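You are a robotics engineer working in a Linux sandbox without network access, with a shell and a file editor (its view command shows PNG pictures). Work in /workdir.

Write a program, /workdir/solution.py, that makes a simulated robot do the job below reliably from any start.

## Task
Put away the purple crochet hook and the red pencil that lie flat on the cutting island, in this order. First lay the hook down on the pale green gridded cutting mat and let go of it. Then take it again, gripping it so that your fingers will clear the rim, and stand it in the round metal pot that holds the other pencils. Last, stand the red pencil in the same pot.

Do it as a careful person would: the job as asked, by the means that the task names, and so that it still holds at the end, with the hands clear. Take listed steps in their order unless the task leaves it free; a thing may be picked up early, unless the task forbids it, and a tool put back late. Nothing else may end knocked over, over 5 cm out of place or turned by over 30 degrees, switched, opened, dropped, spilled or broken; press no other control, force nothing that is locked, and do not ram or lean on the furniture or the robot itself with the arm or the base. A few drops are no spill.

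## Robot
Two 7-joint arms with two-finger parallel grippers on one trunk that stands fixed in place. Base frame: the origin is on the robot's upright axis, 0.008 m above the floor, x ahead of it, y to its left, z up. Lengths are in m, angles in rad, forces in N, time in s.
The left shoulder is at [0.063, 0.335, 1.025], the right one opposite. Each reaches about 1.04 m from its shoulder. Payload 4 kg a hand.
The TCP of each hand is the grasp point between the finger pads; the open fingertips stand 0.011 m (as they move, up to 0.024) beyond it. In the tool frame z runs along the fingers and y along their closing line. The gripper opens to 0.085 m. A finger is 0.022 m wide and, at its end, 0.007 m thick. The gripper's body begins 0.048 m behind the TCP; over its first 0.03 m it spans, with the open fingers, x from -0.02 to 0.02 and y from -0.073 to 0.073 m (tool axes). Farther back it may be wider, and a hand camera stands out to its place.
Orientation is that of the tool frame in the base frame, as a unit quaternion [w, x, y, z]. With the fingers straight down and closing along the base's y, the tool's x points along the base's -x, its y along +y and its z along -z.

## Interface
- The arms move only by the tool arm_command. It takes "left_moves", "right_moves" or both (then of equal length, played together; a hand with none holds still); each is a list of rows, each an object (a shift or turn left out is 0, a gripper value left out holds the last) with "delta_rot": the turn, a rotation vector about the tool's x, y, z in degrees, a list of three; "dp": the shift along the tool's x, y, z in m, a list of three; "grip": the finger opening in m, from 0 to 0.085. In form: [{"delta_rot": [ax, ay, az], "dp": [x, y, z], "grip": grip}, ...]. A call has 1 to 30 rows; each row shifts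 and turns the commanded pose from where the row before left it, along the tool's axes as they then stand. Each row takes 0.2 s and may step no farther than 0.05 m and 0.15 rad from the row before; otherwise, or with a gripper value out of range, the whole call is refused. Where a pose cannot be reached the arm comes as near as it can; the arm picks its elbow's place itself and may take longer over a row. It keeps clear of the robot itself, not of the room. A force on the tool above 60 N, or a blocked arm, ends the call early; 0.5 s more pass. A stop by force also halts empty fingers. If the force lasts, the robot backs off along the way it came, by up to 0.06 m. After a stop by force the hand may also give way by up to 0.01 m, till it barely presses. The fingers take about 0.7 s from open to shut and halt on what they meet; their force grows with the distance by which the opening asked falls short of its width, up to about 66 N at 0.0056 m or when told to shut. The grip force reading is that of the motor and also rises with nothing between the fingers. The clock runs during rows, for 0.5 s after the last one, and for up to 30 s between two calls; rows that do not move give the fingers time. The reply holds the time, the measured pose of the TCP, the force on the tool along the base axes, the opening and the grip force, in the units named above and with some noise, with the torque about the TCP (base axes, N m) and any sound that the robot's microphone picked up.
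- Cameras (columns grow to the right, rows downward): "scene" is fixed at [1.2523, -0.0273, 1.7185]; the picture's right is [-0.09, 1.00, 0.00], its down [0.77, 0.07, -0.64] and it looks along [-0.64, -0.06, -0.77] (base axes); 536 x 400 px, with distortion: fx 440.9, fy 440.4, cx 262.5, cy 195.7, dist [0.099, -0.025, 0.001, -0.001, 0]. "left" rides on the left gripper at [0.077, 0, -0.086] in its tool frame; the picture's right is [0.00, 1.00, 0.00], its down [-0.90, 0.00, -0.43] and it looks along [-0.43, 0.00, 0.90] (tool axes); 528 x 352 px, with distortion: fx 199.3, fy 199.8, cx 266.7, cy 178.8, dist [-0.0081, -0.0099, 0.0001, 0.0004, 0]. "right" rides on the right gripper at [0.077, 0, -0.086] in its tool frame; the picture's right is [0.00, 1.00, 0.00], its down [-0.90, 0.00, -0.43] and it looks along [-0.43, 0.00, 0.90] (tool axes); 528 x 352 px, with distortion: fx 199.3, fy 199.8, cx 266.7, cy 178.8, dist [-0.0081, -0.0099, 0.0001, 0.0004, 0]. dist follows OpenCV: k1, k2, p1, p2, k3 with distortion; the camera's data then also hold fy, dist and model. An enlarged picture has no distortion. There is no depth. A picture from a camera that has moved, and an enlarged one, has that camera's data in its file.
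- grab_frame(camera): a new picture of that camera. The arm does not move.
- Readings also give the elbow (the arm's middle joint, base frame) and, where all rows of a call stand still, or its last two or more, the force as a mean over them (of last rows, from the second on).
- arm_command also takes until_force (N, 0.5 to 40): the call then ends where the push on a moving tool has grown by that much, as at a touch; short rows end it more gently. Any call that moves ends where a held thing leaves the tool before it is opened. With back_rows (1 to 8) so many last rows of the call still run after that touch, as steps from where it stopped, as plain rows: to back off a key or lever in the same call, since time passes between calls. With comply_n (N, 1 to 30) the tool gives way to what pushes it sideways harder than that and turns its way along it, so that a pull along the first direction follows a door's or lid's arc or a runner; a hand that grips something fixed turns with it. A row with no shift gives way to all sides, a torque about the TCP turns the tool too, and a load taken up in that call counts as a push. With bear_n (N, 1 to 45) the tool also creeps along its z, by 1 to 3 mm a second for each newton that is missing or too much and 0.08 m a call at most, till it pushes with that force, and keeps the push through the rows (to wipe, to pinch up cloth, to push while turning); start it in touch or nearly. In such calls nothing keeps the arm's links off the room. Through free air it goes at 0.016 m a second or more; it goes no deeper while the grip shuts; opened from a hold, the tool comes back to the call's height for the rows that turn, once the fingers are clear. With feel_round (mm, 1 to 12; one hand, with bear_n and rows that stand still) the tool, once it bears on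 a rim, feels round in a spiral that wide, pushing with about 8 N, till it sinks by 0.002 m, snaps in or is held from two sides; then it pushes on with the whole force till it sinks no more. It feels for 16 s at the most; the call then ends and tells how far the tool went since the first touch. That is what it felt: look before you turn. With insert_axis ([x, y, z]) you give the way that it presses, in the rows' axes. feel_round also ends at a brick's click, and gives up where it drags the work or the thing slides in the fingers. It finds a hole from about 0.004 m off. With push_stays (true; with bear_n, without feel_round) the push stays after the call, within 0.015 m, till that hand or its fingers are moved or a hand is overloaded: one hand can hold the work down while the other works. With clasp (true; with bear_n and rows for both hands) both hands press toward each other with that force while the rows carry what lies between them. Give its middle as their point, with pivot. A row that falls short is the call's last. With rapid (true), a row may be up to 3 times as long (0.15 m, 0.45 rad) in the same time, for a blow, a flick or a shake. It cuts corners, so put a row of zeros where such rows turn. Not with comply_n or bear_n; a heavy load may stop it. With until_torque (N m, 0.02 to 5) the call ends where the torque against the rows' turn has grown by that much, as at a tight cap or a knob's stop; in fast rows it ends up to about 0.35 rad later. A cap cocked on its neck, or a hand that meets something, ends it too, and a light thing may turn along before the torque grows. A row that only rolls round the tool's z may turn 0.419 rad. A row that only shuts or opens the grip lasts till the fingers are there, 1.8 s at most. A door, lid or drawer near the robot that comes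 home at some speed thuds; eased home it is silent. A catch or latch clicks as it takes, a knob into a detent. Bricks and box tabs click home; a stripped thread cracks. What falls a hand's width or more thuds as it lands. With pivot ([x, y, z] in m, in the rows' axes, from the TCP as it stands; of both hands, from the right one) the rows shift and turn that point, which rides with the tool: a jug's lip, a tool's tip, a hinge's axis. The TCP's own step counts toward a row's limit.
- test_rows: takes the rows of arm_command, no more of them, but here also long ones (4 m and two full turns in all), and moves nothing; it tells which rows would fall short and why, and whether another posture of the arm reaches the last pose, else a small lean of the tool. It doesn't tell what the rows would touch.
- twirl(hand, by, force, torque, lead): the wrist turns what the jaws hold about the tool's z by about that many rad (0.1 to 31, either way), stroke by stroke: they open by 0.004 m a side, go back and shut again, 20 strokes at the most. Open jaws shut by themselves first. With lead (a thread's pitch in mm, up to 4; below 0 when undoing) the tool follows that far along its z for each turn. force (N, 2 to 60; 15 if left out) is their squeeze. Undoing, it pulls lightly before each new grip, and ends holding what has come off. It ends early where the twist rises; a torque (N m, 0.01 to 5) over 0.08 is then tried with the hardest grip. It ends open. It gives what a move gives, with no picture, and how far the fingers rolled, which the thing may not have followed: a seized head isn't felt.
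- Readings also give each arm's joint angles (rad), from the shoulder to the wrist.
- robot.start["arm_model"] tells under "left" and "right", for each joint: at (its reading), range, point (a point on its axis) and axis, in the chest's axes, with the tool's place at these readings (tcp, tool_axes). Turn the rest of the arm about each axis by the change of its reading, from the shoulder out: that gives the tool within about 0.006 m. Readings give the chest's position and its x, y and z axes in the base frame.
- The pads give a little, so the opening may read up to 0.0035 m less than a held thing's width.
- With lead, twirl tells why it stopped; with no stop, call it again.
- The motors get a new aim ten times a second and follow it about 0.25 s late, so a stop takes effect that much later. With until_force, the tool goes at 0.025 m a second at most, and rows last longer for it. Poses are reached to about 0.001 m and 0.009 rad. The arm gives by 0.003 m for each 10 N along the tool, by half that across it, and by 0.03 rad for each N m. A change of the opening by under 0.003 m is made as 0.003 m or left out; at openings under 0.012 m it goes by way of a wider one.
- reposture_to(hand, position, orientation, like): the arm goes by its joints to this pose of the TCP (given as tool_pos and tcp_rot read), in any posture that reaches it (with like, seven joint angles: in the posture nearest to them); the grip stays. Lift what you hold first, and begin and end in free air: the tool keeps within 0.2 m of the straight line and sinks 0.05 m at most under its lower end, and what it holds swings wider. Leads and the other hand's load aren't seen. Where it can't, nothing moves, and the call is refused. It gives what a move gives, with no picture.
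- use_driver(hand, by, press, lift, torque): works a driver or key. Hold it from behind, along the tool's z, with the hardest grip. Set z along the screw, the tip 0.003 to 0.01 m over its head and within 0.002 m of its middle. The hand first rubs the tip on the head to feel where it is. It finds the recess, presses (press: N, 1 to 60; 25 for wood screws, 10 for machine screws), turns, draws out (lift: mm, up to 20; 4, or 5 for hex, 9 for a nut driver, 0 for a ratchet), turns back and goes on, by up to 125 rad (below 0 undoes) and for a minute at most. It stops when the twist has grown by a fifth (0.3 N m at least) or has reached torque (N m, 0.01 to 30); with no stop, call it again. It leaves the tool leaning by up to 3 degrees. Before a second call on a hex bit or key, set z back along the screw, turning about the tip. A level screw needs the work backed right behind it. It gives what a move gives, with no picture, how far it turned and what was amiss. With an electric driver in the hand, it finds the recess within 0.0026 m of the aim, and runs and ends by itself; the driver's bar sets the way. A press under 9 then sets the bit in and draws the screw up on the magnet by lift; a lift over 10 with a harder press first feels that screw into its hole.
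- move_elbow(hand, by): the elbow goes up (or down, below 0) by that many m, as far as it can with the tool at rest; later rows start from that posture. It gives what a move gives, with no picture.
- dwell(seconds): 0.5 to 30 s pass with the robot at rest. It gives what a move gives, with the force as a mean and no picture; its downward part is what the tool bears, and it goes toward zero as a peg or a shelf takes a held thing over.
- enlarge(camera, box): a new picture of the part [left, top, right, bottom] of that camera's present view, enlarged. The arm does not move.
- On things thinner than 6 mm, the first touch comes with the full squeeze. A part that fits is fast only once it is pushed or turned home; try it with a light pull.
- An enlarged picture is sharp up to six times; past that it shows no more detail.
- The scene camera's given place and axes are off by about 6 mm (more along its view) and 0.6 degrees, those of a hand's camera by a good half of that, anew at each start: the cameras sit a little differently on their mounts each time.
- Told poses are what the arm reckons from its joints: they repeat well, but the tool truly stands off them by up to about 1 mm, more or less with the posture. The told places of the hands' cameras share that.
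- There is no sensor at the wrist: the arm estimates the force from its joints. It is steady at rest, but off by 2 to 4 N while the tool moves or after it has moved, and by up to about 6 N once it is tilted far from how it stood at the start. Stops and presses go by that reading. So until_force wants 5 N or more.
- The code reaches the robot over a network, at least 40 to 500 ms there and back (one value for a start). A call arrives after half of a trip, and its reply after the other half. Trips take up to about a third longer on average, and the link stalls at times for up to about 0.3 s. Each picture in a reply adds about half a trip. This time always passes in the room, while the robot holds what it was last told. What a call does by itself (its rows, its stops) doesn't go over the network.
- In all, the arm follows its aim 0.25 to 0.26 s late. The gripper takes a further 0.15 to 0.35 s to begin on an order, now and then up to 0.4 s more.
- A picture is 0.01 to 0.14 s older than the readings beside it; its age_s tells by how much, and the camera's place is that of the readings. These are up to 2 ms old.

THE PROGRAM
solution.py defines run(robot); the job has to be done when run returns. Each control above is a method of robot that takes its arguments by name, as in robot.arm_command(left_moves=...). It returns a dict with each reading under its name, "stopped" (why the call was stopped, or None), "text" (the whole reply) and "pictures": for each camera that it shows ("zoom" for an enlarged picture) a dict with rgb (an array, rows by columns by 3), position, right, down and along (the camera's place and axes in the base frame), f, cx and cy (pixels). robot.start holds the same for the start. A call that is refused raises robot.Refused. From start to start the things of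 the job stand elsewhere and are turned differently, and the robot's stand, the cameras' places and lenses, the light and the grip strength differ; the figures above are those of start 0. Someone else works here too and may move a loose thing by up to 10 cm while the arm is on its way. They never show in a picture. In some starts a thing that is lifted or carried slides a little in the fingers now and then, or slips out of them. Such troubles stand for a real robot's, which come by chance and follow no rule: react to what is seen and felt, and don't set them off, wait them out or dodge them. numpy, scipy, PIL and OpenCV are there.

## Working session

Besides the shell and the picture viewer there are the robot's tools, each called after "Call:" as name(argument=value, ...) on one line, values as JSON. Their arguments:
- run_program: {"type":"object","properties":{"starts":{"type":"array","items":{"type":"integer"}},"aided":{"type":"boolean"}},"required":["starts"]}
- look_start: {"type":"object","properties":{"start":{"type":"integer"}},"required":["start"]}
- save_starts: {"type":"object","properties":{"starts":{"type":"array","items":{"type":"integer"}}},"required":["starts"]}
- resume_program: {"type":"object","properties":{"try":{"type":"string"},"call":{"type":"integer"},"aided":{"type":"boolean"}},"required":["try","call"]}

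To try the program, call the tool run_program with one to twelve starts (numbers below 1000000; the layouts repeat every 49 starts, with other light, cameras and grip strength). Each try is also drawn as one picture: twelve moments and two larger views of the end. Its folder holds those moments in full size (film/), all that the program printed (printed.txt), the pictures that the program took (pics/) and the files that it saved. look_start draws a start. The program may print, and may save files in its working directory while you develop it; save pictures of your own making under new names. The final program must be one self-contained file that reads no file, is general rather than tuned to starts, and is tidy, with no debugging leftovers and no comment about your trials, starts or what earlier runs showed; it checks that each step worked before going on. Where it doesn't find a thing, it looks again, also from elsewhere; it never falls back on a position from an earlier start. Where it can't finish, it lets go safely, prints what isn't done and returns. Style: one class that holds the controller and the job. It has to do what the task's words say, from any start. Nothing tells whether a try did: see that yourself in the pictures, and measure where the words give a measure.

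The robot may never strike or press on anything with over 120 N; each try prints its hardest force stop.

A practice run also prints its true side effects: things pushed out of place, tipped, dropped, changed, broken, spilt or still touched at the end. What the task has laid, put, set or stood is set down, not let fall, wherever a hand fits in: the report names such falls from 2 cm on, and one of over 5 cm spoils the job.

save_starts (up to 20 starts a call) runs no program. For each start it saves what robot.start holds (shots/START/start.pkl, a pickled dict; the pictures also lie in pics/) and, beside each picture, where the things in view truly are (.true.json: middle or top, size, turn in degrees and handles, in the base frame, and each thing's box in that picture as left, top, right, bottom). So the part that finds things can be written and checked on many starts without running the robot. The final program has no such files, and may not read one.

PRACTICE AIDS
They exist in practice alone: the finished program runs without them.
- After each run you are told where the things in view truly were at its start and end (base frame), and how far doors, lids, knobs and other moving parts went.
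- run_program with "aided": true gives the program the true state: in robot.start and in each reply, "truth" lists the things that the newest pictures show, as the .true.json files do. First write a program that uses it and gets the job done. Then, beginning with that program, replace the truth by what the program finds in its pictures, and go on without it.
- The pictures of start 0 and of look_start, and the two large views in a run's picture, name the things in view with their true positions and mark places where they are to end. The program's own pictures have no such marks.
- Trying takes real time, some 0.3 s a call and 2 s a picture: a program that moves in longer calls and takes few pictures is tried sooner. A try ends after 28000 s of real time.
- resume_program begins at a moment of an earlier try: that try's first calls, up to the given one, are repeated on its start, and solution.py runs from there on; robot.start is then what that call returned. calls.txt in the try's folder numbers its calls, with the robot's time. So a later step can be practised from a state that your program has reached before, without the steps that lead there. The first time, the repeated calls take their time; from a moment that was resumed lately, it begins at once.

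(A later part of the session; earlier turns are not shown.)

View /workdir/view/a.jpg

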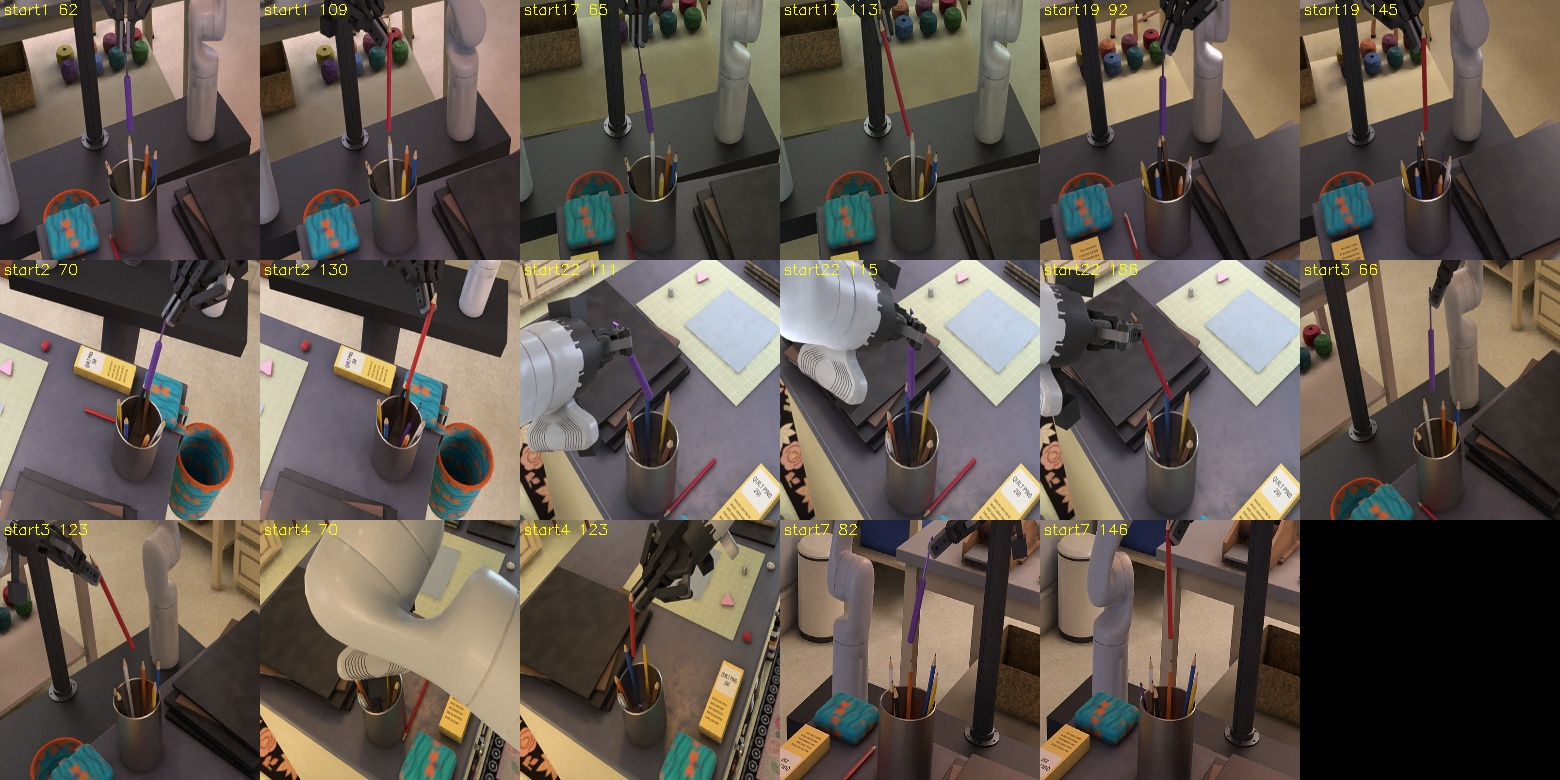

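```bash
cd /workdir && wc -l src/*.py && cat src/a_head.py src/b_move.py
```

```text
  165 src/a_head.py
  122 src/b_move.py
  432 src/c_see.py
  196 src/d_plan.py
  261 src/e_steps.py
 1176 total
"""Put away a crochet hook and a red pencil.

The hand cameras survey the island. The hook is laid on the bare cutting mat,
taken again by the end of its handle with the hand leaning far over, swung
upright and set down in the pencil pot; the pencil follows the same way. A rod
that lies so that its end can't be taken is first laid down another way round.
"""
from collections import namedtuple
from contextlib import suppress
from itertools import product

import cv2
import numpy as np
from scipy import ndimage
from scipy.spatial import cKDTree
from scipy.spatial.transform import Rotation

# A rod's length, the length, width and height of its coloured body from the butt on, the width
# of the neck beyond that, and how far from the butt it can be gripped.
Rod = namedtuple("Rod", "length body width height neck reaches")
# A grasp: the hand, the rod, the pinched point in the tool frame, its distance from the butt,
# the turn of the camera's side from the rod's way (0 or pi), and the hand's lean along the rod.
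Grasp = namedtuple("Grasp", "hand name point reach turn pitch")
# A picture in log colour, the pixels that the own gripper doesn't hide, and the camera matrix.
View = namedtuple("View", "image valid matrix")

RODS = {"hook": Rod(0.146, 0.090, 0.012, 0.011, 0.006, (0.014, 0.03, 0.05, 0.072, 0.132)),
        "pencil": Rod(0.160, 0.145, 0.009, 0.008, 0.006, (0.014, 0.04, 0.075, 0.11, 0.138))}
POT_RADIUS, POT_HEIGHT, POT_FLOOR, PENCIL_TOPS = 0.052, 0.120, 0.004, 0.195
MAT_THICKNESS = 0.003

HANDS = {"left": 1, "right": -1}
UP = np.array([0.0, 0.0, 1.0])
CAMERA = np.array([0.077, 0.0, -0.086])
UPPER_ARM, FOREARM, WRIST = 0.421, 0.314, 0.309
ELBOW_SWIVELS = np.radians([0, -50, 45, 90])[:, None]
FINGERTIP, HALF_FINGER, WIDE_OPEN = 0.024, 0.011, 0.085
EYE_HEIGHT, LONGEST_SPAN = 1.34, 0.729
HOVER, PLAY, PAD_LIFT = 0.035, 0.016, 0.001
STEP_COST, WORST_COST, MOST_STEPS, MOST_TROUBLES = 7.0, 400.0, 70, 16

# The map of the work area in front of the robot.
MAP_CORNER, MAP_SHAPE, CELL = np.array([0.2, -0.7]), (260, 350), 0.004


class Trouble(Exception):
    """A step did not work out."""


def way(heading):
    """The level unit vectors of headings."""
    return np.stack([np.cos(heading), np.sin(heading), np.zeros_like(heading, float)], -1)


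def bearing(vector):
    return np.arctan2(vector[..., 1], vector[..., 0])


def wrap(angle):
    return (angle + np.pi) % (2 * np.pi) - np.pi


def norm(vector):
    return np.linalg.norm(vector, axis=-1)


def dot(a, b):
    return np.sum(a * b, -1)


def excess(value, start, scale):
    """A cost that sets in where value passes start and is 1 one scale farther on."""
    return np.maximum((value - start) / scale, 0) ** 2


def middle(values):
    """The median along the first axis of the values that are known."""
    return np.ma.median(np.ma.masked_invalid(values), axis=0).filled(np.nan)


def tool_axes(angles):
    """Tool axes, as columns, for heading, pitch and roll. The camera's side faces the heading,
    the fingers swing that way by pitch from straight down, and the hand leans left by roll."""
    heading, pitch, roll = angles[..., 0], angles[..., 1:2], angles[..., 2:]
    ahead, top = way(heading), np.cos(roll) * UP + np.sin(roll) * way(heading + np.pi / 2)
    x, z = np.cos(pitch) * ahead + np.sin(pitch) * top, np.sin(pitch) * ahead - np.cos(pitch) * top
    return np.stack([x, np.cross(z, x), z], -1)


def tool_pose(tcp, axes):
    """Poses: the place of the TCP followed by heading, pitch and roll."""
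    heading = bearing(axes[..., 1]) + np.pi / 2
    pitch = np.arctan2(dot(axes[..., 2], way(heading)), dot(axes[..., 0], way(heading)))
    return np.concatenate([tcp, np.stack([heading, pitch, np.arcsin(axes[..., 2, 1])], -1)], -1)


def camera_pose(eye, heading, pitch):
    """The pose that puts a hand's camera at a place."""
    angles = np.array([heading, pitch, 0.0])
    return np.r_[eye - tool_axes(angles) @ CAMERA, angles]


def raised(poses, height):
    return poses + np.array([0, 0, height, 0, 0, 0])


def tipping(heading, angle):
    """Rotation matrices that tip what is upright by an angle toward a heading."""
    turns = np.asarray(angle)[..., None] * way(heading + np.pi / 2)
    return Rotation.from_rotvec(turns.reshape(-1, 3)).as_matrix().reshape(*turns.shape, 3)


def rod_in_hand(grasp):
    """The butt and the direction of a held rod in the tool frame."""
    axis = np.cos(grasp.turn) * np.array([np.cos(grasp.pitch), 0, np.sin(grasp.pitch)])
    return grasp.point - grasp.reach * axis, axis


def thickness(grasp):
    rod = RODS[grasp.name]
    return rod.width if grasp.reach < rod.body else rod.neck


def along_rod(place, distances):
    """Points on a rod whose place is its butt followed by its heading and its slope."""
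    ahead = np.cos(place[4]) * way(place[3]) + np.sin(place[4]) * UP
    return place[:3] + np.asarray(distances)[..., None] * ahead


def project(matrix, points):
    seen = points @ matrix[:, :3].T + matrix[:, 3]
    return seen[..., :2] / np.maximum(seen[..., 2:], 1e-6)


def sample(image, pixels):
    """The values of an image at a two-dimensional array of pixels; zero outside it."""
    pixels = np.clip(pixels, -9, 9999).astype(np.float32)
    return cv2.remap(image, pixels[..., 0], pixels[..., 1], cv2.INTER_LINEAR)


def disc(radius):
    return cv2.getStructuringElement(cv2.MORPH_ELLIPSE, (2 * radius + 1, 2 * radius + 1))


def hand_spheres(opening):
    """Spheres (x, y, z, radius) in the tool frame that fill out the gripper and the wrist."""
    back = np.sqrt(0.0572 ** 2 - (opening / 2 - 0.005) ** 2) - 0.0572
    pad, spheres = opening / 2, []
    joint, knuckle = np.array([pad + 0.026, back - 0.028]), np.array([0.054 + 0.1 * opening, 1.5 * back - 0.064])
    for side, face in product((-1, 1), (-1, 1)):
        spheres += [(face * 0.007, side * (pad + 0.0035), back + 0.020, 0.0045),
                    (face * 0.005, side * (pad + 0.007), back + 0.010, 0.0075),
                    (face * 0.005, side * (pad + 0.007), back - 0.003, 0.0075),
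                    (face * 0.006, side * joint[0], joint[1], 0.008)]
        spheres += [(face * 0.012, side * ((pad + 0.009) * (1 - t) + 0.013 * t),
                     (back - 0.019) * (1 - t) - 0.077 * t, 0.008) for t in (0, 0.3, 0.6)]
    for side in (-1, 1):
        spheres += [(0, side * y, z, 0.013) for y, z in ((joint + knuckle) / 2, knuckle, (0.04, -0.08))]
        spheres += [(0, side * 0.014, -0.088, 0.028), (0.06, side * 0.024, -0.16, 0.026)]
    spheres += [(0, 0, -0.11, 0.039), (0, 0, -0.135, 0.04), (-0.038, 0, -0.112, 0.019),
                (0.084, 0, -0.10, 0.024), (0.055, 0, -0.112, 0.014), (0, 0, -WRIST, 0.058)]
    spheres += [(0, 0, z, 0.046) for z in (-0.165, -0.2, -0.235, -0.27)]
    return np.array(spheres)




class Job:
    """The controller and the job."""

    def __init__(self, robot):
        self.robot, self.reading, self.random = robot, robot.start, np.random.default_rng(0)
        chest, model = np.array(robot.start["chest position"]), robot.start["arm_model"]
        self.shoulders = {hand: chest + np.array(model[hand]["point"][0]) * [1, 1, 0] for hand in HANDS}
        self.mount = {hand: np.zeros(3) for hand in HANDS}
        self.top = self.relief = self.field = self.mat = self.bare = self.free = self.astray = None
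        self.pot = self.stems = self.held = self.spots = self.outlook = None
        self.lying, self.last_seen, self.standing, self.missed = {}, {}, set(), []
        self.awaits_mat, self.laid, self.inspected = {"hook"}, set(), False

    # ------------------------------------------------------------------ moving

    def frame(self, hand, reading=None):
        """The place and the axes of a tool."""
        reading = reading or self.reading
        turn = Rotation.from_quat(np.roll(reading[hand + "_tcp_rot"], -1))
        return np.array(reading[hand + "_tool_pos"]), turn.as_matrix()

    def pose(self, hand):
        return self.unwound(hand, tool_pose(*self.frame(hand)))

    def opening(self, hand):
        return self.reading[hand + "_grip_width"]

    def span(self, hand, poses):
        """From the shoulder to the wrist."""
        return poses[..., :3] - WRIST * tool_axes(poses[..., 3:])[..., 2] - self.shoulders[hand]

    def unwound(self, hand, poses):
        """The same poses, with headings within half a turn of the way the arm points."""
        outward, poses = bearing(self.span(hand, poses)), np.array(poses)
        poses[..., 3] = outward + wrap(poses[..., 3] - outward)
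        return poses

    def within_reach(self, hand, poses):
        """The poses, drawn toward the shoulder where the arm is too short for them."""
        span, poses = self.span(hand, poses), np.array(poses)
        poses[..., :3] -= span * np.maximum(1 - LONGEST_SPAN / norm(span), 0)[..., None]
        return poses

    def rows(self, hand, poses, stride, swing):
        """The rows that lead a hand through poses, in steps of at most stride (m) and swing (rad)."""
        corners = np.vstack([self.pose(hand), self.unwound(hand, poses)])
        moves = np.diff(corners, axis=0)
        sizes = np.maximum(norm(moves[:, :3]) / stride, np.abs(moves[:, 3:]).sum(1) / swing)
        marks = np.r_[0, np.cumsum(sizes + 1e-9)]
        at = np.linspace(0, marks[-1], int(marks[-1]) + 2)
        poses = np.stack([np.interp(at, marks, column) for column in corners.T], -1)
        axes = tool_axes(poses[:, 3:])
        back = axes[:-1].transpose(0, 2, 1)
        shifts = np.einsum("nij,nj->ni", back, np.diff(poses[:, :3], axis=0))
        turns = np.degrees(Rotation.from_matrix(back @ axes[1:]).as_rotvec())
        return [{"dp": shift.tolist(), "delta_rot": turn.tolist()} for shift, turn in zip(shifts, turns)]

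    def follow(self, paths, stride=0.03, **options):
        """Lead hands through their poses together. Returns why they were stopped, or None."""
        rows = {hand: self.rows(hand, poses, stride, min(4 * stride, 0.13)) for hand, poses in paths.items()}
        count = max(map(len, rows.values()))
        for first in range(0, count, 30):
            moves = {hand + "_moves": (series + [{}] * count)[first:min(first + 30, count)]
                     for hand, series in rows.items()}
            self.reading = self.robot.arm_command(**moves, **options)
            if self.reading["stopped"]:
                return self.reading["stopped"]
        return None

    def go(self, hand, poses, stride=0.02):
        """Lead a hand through poses and make sure that it is at the last."""
        goal = np.atleast_2d(poses)[-1]
        for _ in range(2):
            stopped = self.follow({hand: poses}, stride)
            if stopped:
                raise Trouble(stopped)
            miss = self.pose(hand) - self.unwound(hand, goal)
            miss = max(norm(miss[:3]), 0.1 * norm(miss[3:]))
            if not 0.0012 < miss < 0.01:
                break
            poses = goal
        if miss > 0.004:
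            self.missed.append((hand, goal))
            raise Trouble(f"the {hand} arm fell short of its goal")

    def travel(self, hand, goal, opening=None):
        """Take a hand to a pose by a clear route, with the other hand out of the way."""
        for other in set(HANDS) - {hand}:
            self.park(other)
        if opening:
            self.grip(hand, opening)
        self.go_round(hand, goal)

    def park(self, hand):
        rest = camera_pose(np.array([0.38, 0.42 * HANDS[hand], EYE_HEIGHT + 0.02]), 0, 0.2)
        if norm(self.pose(hand) - rest) > 0.03:
            self.go_round(hand, rest)

    def go_round(self, hand, goal):
        for boldness in (1, 1.5, 2):
            route = self.plan_route(hand, goal, boldness)
            verdict = self.robot.test_rows(**{hand + "_moves": self.rows(hand, route, 0.06, 0.35)[:30]})["text"]
            if "every row is in reach" in verdict:
                return self.go(hand, route, 0.03)
            self.debug = verdict
        self.missed.append((hand, goal))
        raise Trouble(f"the {hand} arm has no way to its goal")

    def grip(self, hand, opening):
        if abs(opening - self.opening(hand)) > 0.002:
            self.reading = self.robot.arm_command(**{hand + "_moves": [{"grip": float(opening)}]})

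    def touch(self, hand, depth):
        """Lower a hand gently, by depth at most. Returns whether it met something."""
        goal = raised(self.pose(hand), -depth)
        stopped = self.follow({hand: goal}, 0.0015, until_force=6)
        if stopped and "force" not in stopped:
            raise Trouble(stopped)
        return bool(stopped) or self.pose(hand)[2] > goal[2] + 0.0025
```

```bash
cd /workdir && cat src/e_steps.py
```

```text
    # ------------------------------------------------------------------ looking round

    def survey(self):
        """Map the island from above with both hands and find the pot and the rods."""
        if self.field is None:
            self.follow({hand: raised(self.pose(hand), max(EYE_HEIGHT - 0.11 - self.pose(hand)[2], 0))
                         for hand in HANDS})
        stations = [(0.43, 0.24), (0.55, 0.28), (0.67, 0.24), (0.63, 0.10), (0.47, 0.09), (0.36, 0.14)]
        if self.field is not None:
            stations = list(stations + self.random.uniform([-0.03, 0], [0.01, 0.06], (len(stations), 2)))
        shots = {hand: [] for hand in HANDS}
        for hand in HANDS:
            if self.field is not None:
                self.park(hand)
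            self.grip(hand, WIDE_OPEN)
        for pair in zip(stations, stations[::-1]):
            stopped = self.follow({hand: camera_pose(np.array([x, side * y, EYE_HEIGHT]), 0, x)
                                   for (hand, side), (x, y) in zip(HANDS.items(), pair)})
            if stopped:
                raise Trouble(stopped)
            for hand in HANDS:
                shots[hand].append(self.snap(hand, [64, 0, 464, 267]))
        for hand in HANDS:
            if not self.mount[hand].any():
                self.calibrate(hand, shots[hand])
        views = {hand: [self.view(hand, *shot) for shot in series] for hand, series in shots.items()}
        self.digest(views)

    def digest(self, views):
        mosaic, plain = self.map_surfaces(views, self.map_heights(views))
        views = views["left"] + views["right"]
        self.pot = self.find_pot(views)
        if self.pot is None:
            raise Trouble("the pot was not found")
        cells = self.level_grid(MAP_CORNER, MAP_SHAPE, CELL, self.top)
        self.relief[(norm(cells - self.pot) < POT_RADIUS + 0.025) & (self.relief > 0.07)] = 0
        self.relief[norm(cells - self.pot) < POT_RADIUS + 0.008] = 0
        self.lying = {name: self.find_rod(name, views) for name in set(RODS) - self.standing}
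        self.lying = {name: place for name, place in self.lying.items() if place is not None}
        self.map_free_top(plain & (norm(cells - self.pot) > POT_RADIUS + 0.02))
        self.tidy_relief(mosaic)
        self.map_gaps()
        self.set_stems([])
        self.inspected = False

    def set_stems(self, stems):
        """Note what stands in the pot. Where nothing is known, there may be pencils all round."""
        ring = way(np.radians(np.arange(0, 360, 10)))
        stems = stems or zip(self.pot + 0.024 * ring, self.pot + POT_RADIUS * ring + PENCIL_TOPS * UP)
        self.stems = cKDTree(np.vstack([np.linspace(foot, top, 80) for foot, top in stems]))

    def look_round(self, place, half, bottom, top):
        """Views of a block round a place from four sides above it, by the nearer hand."""
        hand = self.held.hand if self.held else min(HANDS, key=lambda h: norm(place[:3] - self.shoulders[h]))
        heading, views = bearing(place[:3] - self.shoulders[hand]), []
        far = norm(place[:2] - self.shoulders[hand][:2])
        back, pitch = max(far - 0.7, 0), 0.6 + 1.5 * max(far - 0.7, 0)
        for ahead, left in ((-0.1, 0), (-0.05, 0.06), (0, 0), (-0.05, -0.06)):
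            eye = np.r_[place[:2], EYE_HEIGHT] + (ahead - back) * way(heading) + left * way(heading + np.pi / 2)
            pose = self.within_reach(hand, camera_pose(eye, heading, pitch))
            if views:
                self.go(hand, pose, 0.03)
            else:
                self.travel(hand, pose)
                if not self.held:
                    self.grip(hand, WIDE_OPEN)
            views.append(self.look_at(hand, self.block(place, half, self.top + bottom, self.top + top)))
        return views

    def inspect_pot(self):
        """Find the pot's place exactly, its pencils, and which of the rods stand in it."""
        for half in (0.062, 0.17, 0.062):
            views = self.look_round(self.pot, half, POT_HEIGHT - 0.02, POT_HEIGHT + 0.05)
            pot = self.find_pot(views, self.pot)
            if pot is None:
                continue
            shift, self.pot = norm(pot - self.pot), pot
            if half < 0.1 and shift < 0.015:
                rods = {name: self.find_standing(name, views) for name in RODS
                        if not self.held or self.held.name != name}
                self.standing = {name for name in rods if rods[name]}
                self.set_stems(self.find_pencils(views) + [rods[name] for name in self.standing])
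                self.inspected = True
                return
        self.pot = None
        raise Trouble("the pot is no longer where it was")

    def locate(self, name):
        """Look for a rod round where it was last, then in the pot, then all over the island."""
        place = self.last_seen.pop(name, None)
        if place is not None:
            place = self.find_rod(name, self.look_round(place, 0.2, 0, 0.03), place)
        if place is not None and norm(along_rod(place, RODS[name].length / 2)[:2] - self.pot[:2]) > POT_RADIUS:
            self.lying[name] = place
            return
        self.inspect_pot()
        if name not in self.standing:
            self.survey()
            if name not in self.lying:
                raise Trouble(f"the {name} was not found")

    def lose(self, name, near):
        """Forget where a rod is, except roughly."""
        self.lying.pop(name, None)
        self.held, self.last_seen[name] = None, near[:3]

    # ------------------------------------------------------------------ the steps

    def hover(self, hand, pose, *heights):
        return self.within_reach(hand, np.array([raised(pose, height) for height in heights]))

    def check_hold(self):
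        if self.opening(self.held.hand) < 0.003:
            raise Trouble(f"the {self.held.name} has slipped out")

    def confirm(self, hand, name):
        """Make sure from a hovering hand that a rod lies about where it should, and note just where."""
        rod, place = RODS[name], self.lying[name]
        ends = along_rod(place, [-0.03, rod.length + 0.02])
        view = self.look_at(hand, np.vstack([self.block(end, 0.025, end[2], end[2]) for end in ends]))
        fit = self.fit_rod(name, self.without_pot(view), np.r_[along_rod(place, rod.body / 2), place[3:]])
        seen = fit and np.r_[along_rod(fit[0], -rod.body / 2), fit[0][3:]]
        self.debug = fit and (seen, fit[1], fit[2])
        if not fit or fit[1] < 0.45 or norm(seen[:2] - place[:2]) > 0.012 or abs(seen[3] - place[3]) > 0.1:
            self.lose(name, ends.mean(0))
            raise Trouble(f"the {name} is not where it was expected")
        self.lying[name] = seen
        return seen

    def pick(self, name):
        """Grip a rod that lies flat and lift it a little."""
        grasp, roll = self.choose_grasp(name)
        hand, planned = grasp.hand, self.poses_at(grasp, self.lying[name], roll)
        self.travel(hand, self.hover(hand, planned, HOVER)[0], thickness(grasp) + PLAY)
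        self.missed.append((hand, planned))
        place = self.confirm(hand, name)
        goal = self.poses_at(grasp, place, roll)
        self.lose(name, along_rod(place, RODS[name].length / 2))
        self.go(hand, self.hover(hand, goal, HOVER - 0.01, 0.011), 0.01)
        if self.touch(hand, 0.019 if place[4] == 0 else 0.014):
            self.go(hand, raised(self.pose(hand), PAD_LIFT))
        if self.pose(hand)[2] > goal[2] + 0.008:
            raise Trouble(f"something keeps the hand from the {name}")
        self.grip(hand, 0)
        if not 0.003 < self.opening(hand) < RODS[name].width + 0.003:
            raise Trouble(f"the grip missed the {name}")
        self.held = grasp
        self.missed.pop()
        self.go(hand, self.hover(hand, self.pose(hand), HOVER), 0.01)

    def lay(self, spot, roll):
        """Lay the held rod down at a spot and let go of it."""
        hand, name, goal = self.held.hand, self.held.name, self.poses_at(self.held, spot, roll)
        self.travel(hand, self.hover(hand, goal, HOVER)[0])
        self.check_hold()
        self.go(hand, self.hover(hand, goal, HOVER - 0.01, 0.012), 0.01)
        if not self.touch(hand, 0.022):
            raise Trouble(f"there is nothing to lay the {name} on")
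        self.go(hand, raised(self.pose(hand), PAD_LIFT + PLAY / 2 * abs(np.sin(roll))))
        self.grip(hand, self.opening(hand) + PLAY)
        self.held, self.lying[name] = None, spot
        self.laid.add(name)
        self.go(hand, self.hover(hand, self.pose(hand), HOVER), 0.01)
        self.confirm(hand, name)

    def stand(self, path):
        """Lead the held rod into the pot, set it down and let go of it."""
        hand, name = self.held.hand, self.held.name
        self.travel(hand, path[0])
        self.check_hold()
        self.debug = 0, path
        self.go(hand, np.vstack([path[:-4], raised(path[-1], 0.018)]), 0.008)
        if not self.touch(hand, 0.027):
            raise Trouble(f"the {name} doesn't meet the pot's floor")
        self.grip(hand, self.opening(hand) + PLAY * 0.7)
        self.lose(name, self.pot)
        self.inspected = False
        self.go(hand, path[-3:5:-1], 0.008)

    def put_down(self, into_pot):
        """Take the held rod into the pot, or else to the spot from which it goes there best."""
        self.check_hold()
        cost, path = self.plan_entry(self.held) if into_pot else (np.inf, None)
        costs, rolls = self.rate_places(self.held, self.spots, True)
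        best = np.argmin(costs + self.outlook)
        if cost < costs[best] + self.outlook[best]:
            self.stand(path)
        else:
            self.lay(self.spots[best], rolls[best])

    def recover(self):
        """After trouble, note a rod that was lost and take low hands up from the top or the pot."""
        if self.held and self.opening(self.held.hand) < 0.003:
            self.lose(self.held.name, self.pose(self.held.hand))
        for hand in HANDS:
            pose = self.pose(hand)
            if not self.held and self.opening(hand) < 0.015:
                self.grip(hand, self.opening(hand) + PLAY)
            if self.pot is not None and norm(pose[:3] - self.pot - POT_HEIGHT * UP) < 0.075 and pose[2] > self.top + POT_HEIGHT:
                self.follow({hand: self.hover(hand, pose, 0.2 if self.held else 0.09)}, 0.01)
                self.inspected = False
            elif self.top and pose[2] < self.top + 0.05:
                self.follow({hand: self.hover(hand, pose, HOVER)}, 0.01)

    def advance(self, name):
        """Take the next step toward having a rod stand in the pot."""
        if self.pot is not None and not self.inspected:
            self.inspect_pot()
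        elif self.held:
            self.put_down(self.inspected and self.held.name not in self.awaits_mat)
        elif self.pot is None:
            self.survey()
        elif name not in self.lying:
            self.locate(name)
        else:
            if name in self.laid and self.mat[self.cells(along_rod(self.lying[name], [0, RODS[name].length]))].all():
                self.awaits_mat.discard(name)
            self.pick(name)

    def attempt(self, step, *arguments):
        """Take a step, and recover if it goes wrong. Returns whether it went well."""
        try:
            step(*arguments)
            return True
        except (Trouble, self.robot.Refused) as trouble:
            print(trouble)
            with suppress(Trouble, self.robot.Refused):
                self.recover()
            return False

    def withdraw(self):
        """Set down what is still held and take the hands clear."""
        for _ in range(3):
            if self.held:
                self.attempt(self.put_down, False)
        if self.held:
            self.attempt(self.touch, self.held.hand, self.pose(self.held.hand)[2] - self.top)
            self.grip(self.held.hand, self.opening(self.held.hand) + PLAY)
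            self.held = None
            self.attempt(self.recover)
        if self.field is not None:
            for hand in HANDS:
                self.attempt(self.park, hand)

    def run(self):
        troubles = 0
        for _ in range(MOST_STEPS):
            left = [name for name in RODS if name not in self.standing]
            if not left or troubles == MOST_TROUBLES:
                break
            troubles += not self.attempt(self.advance, left[0])
        self.withdraw()
        for name in self.awaits_mat:
            print(f"Not done: the {name} was not laid on the cutting mat.")
        for name in sorted(set(RODS) - self.standing):
            print(f"Not done: the {name} does not stand in the pot.")


def run(robot):
    Job(robot).run()
```

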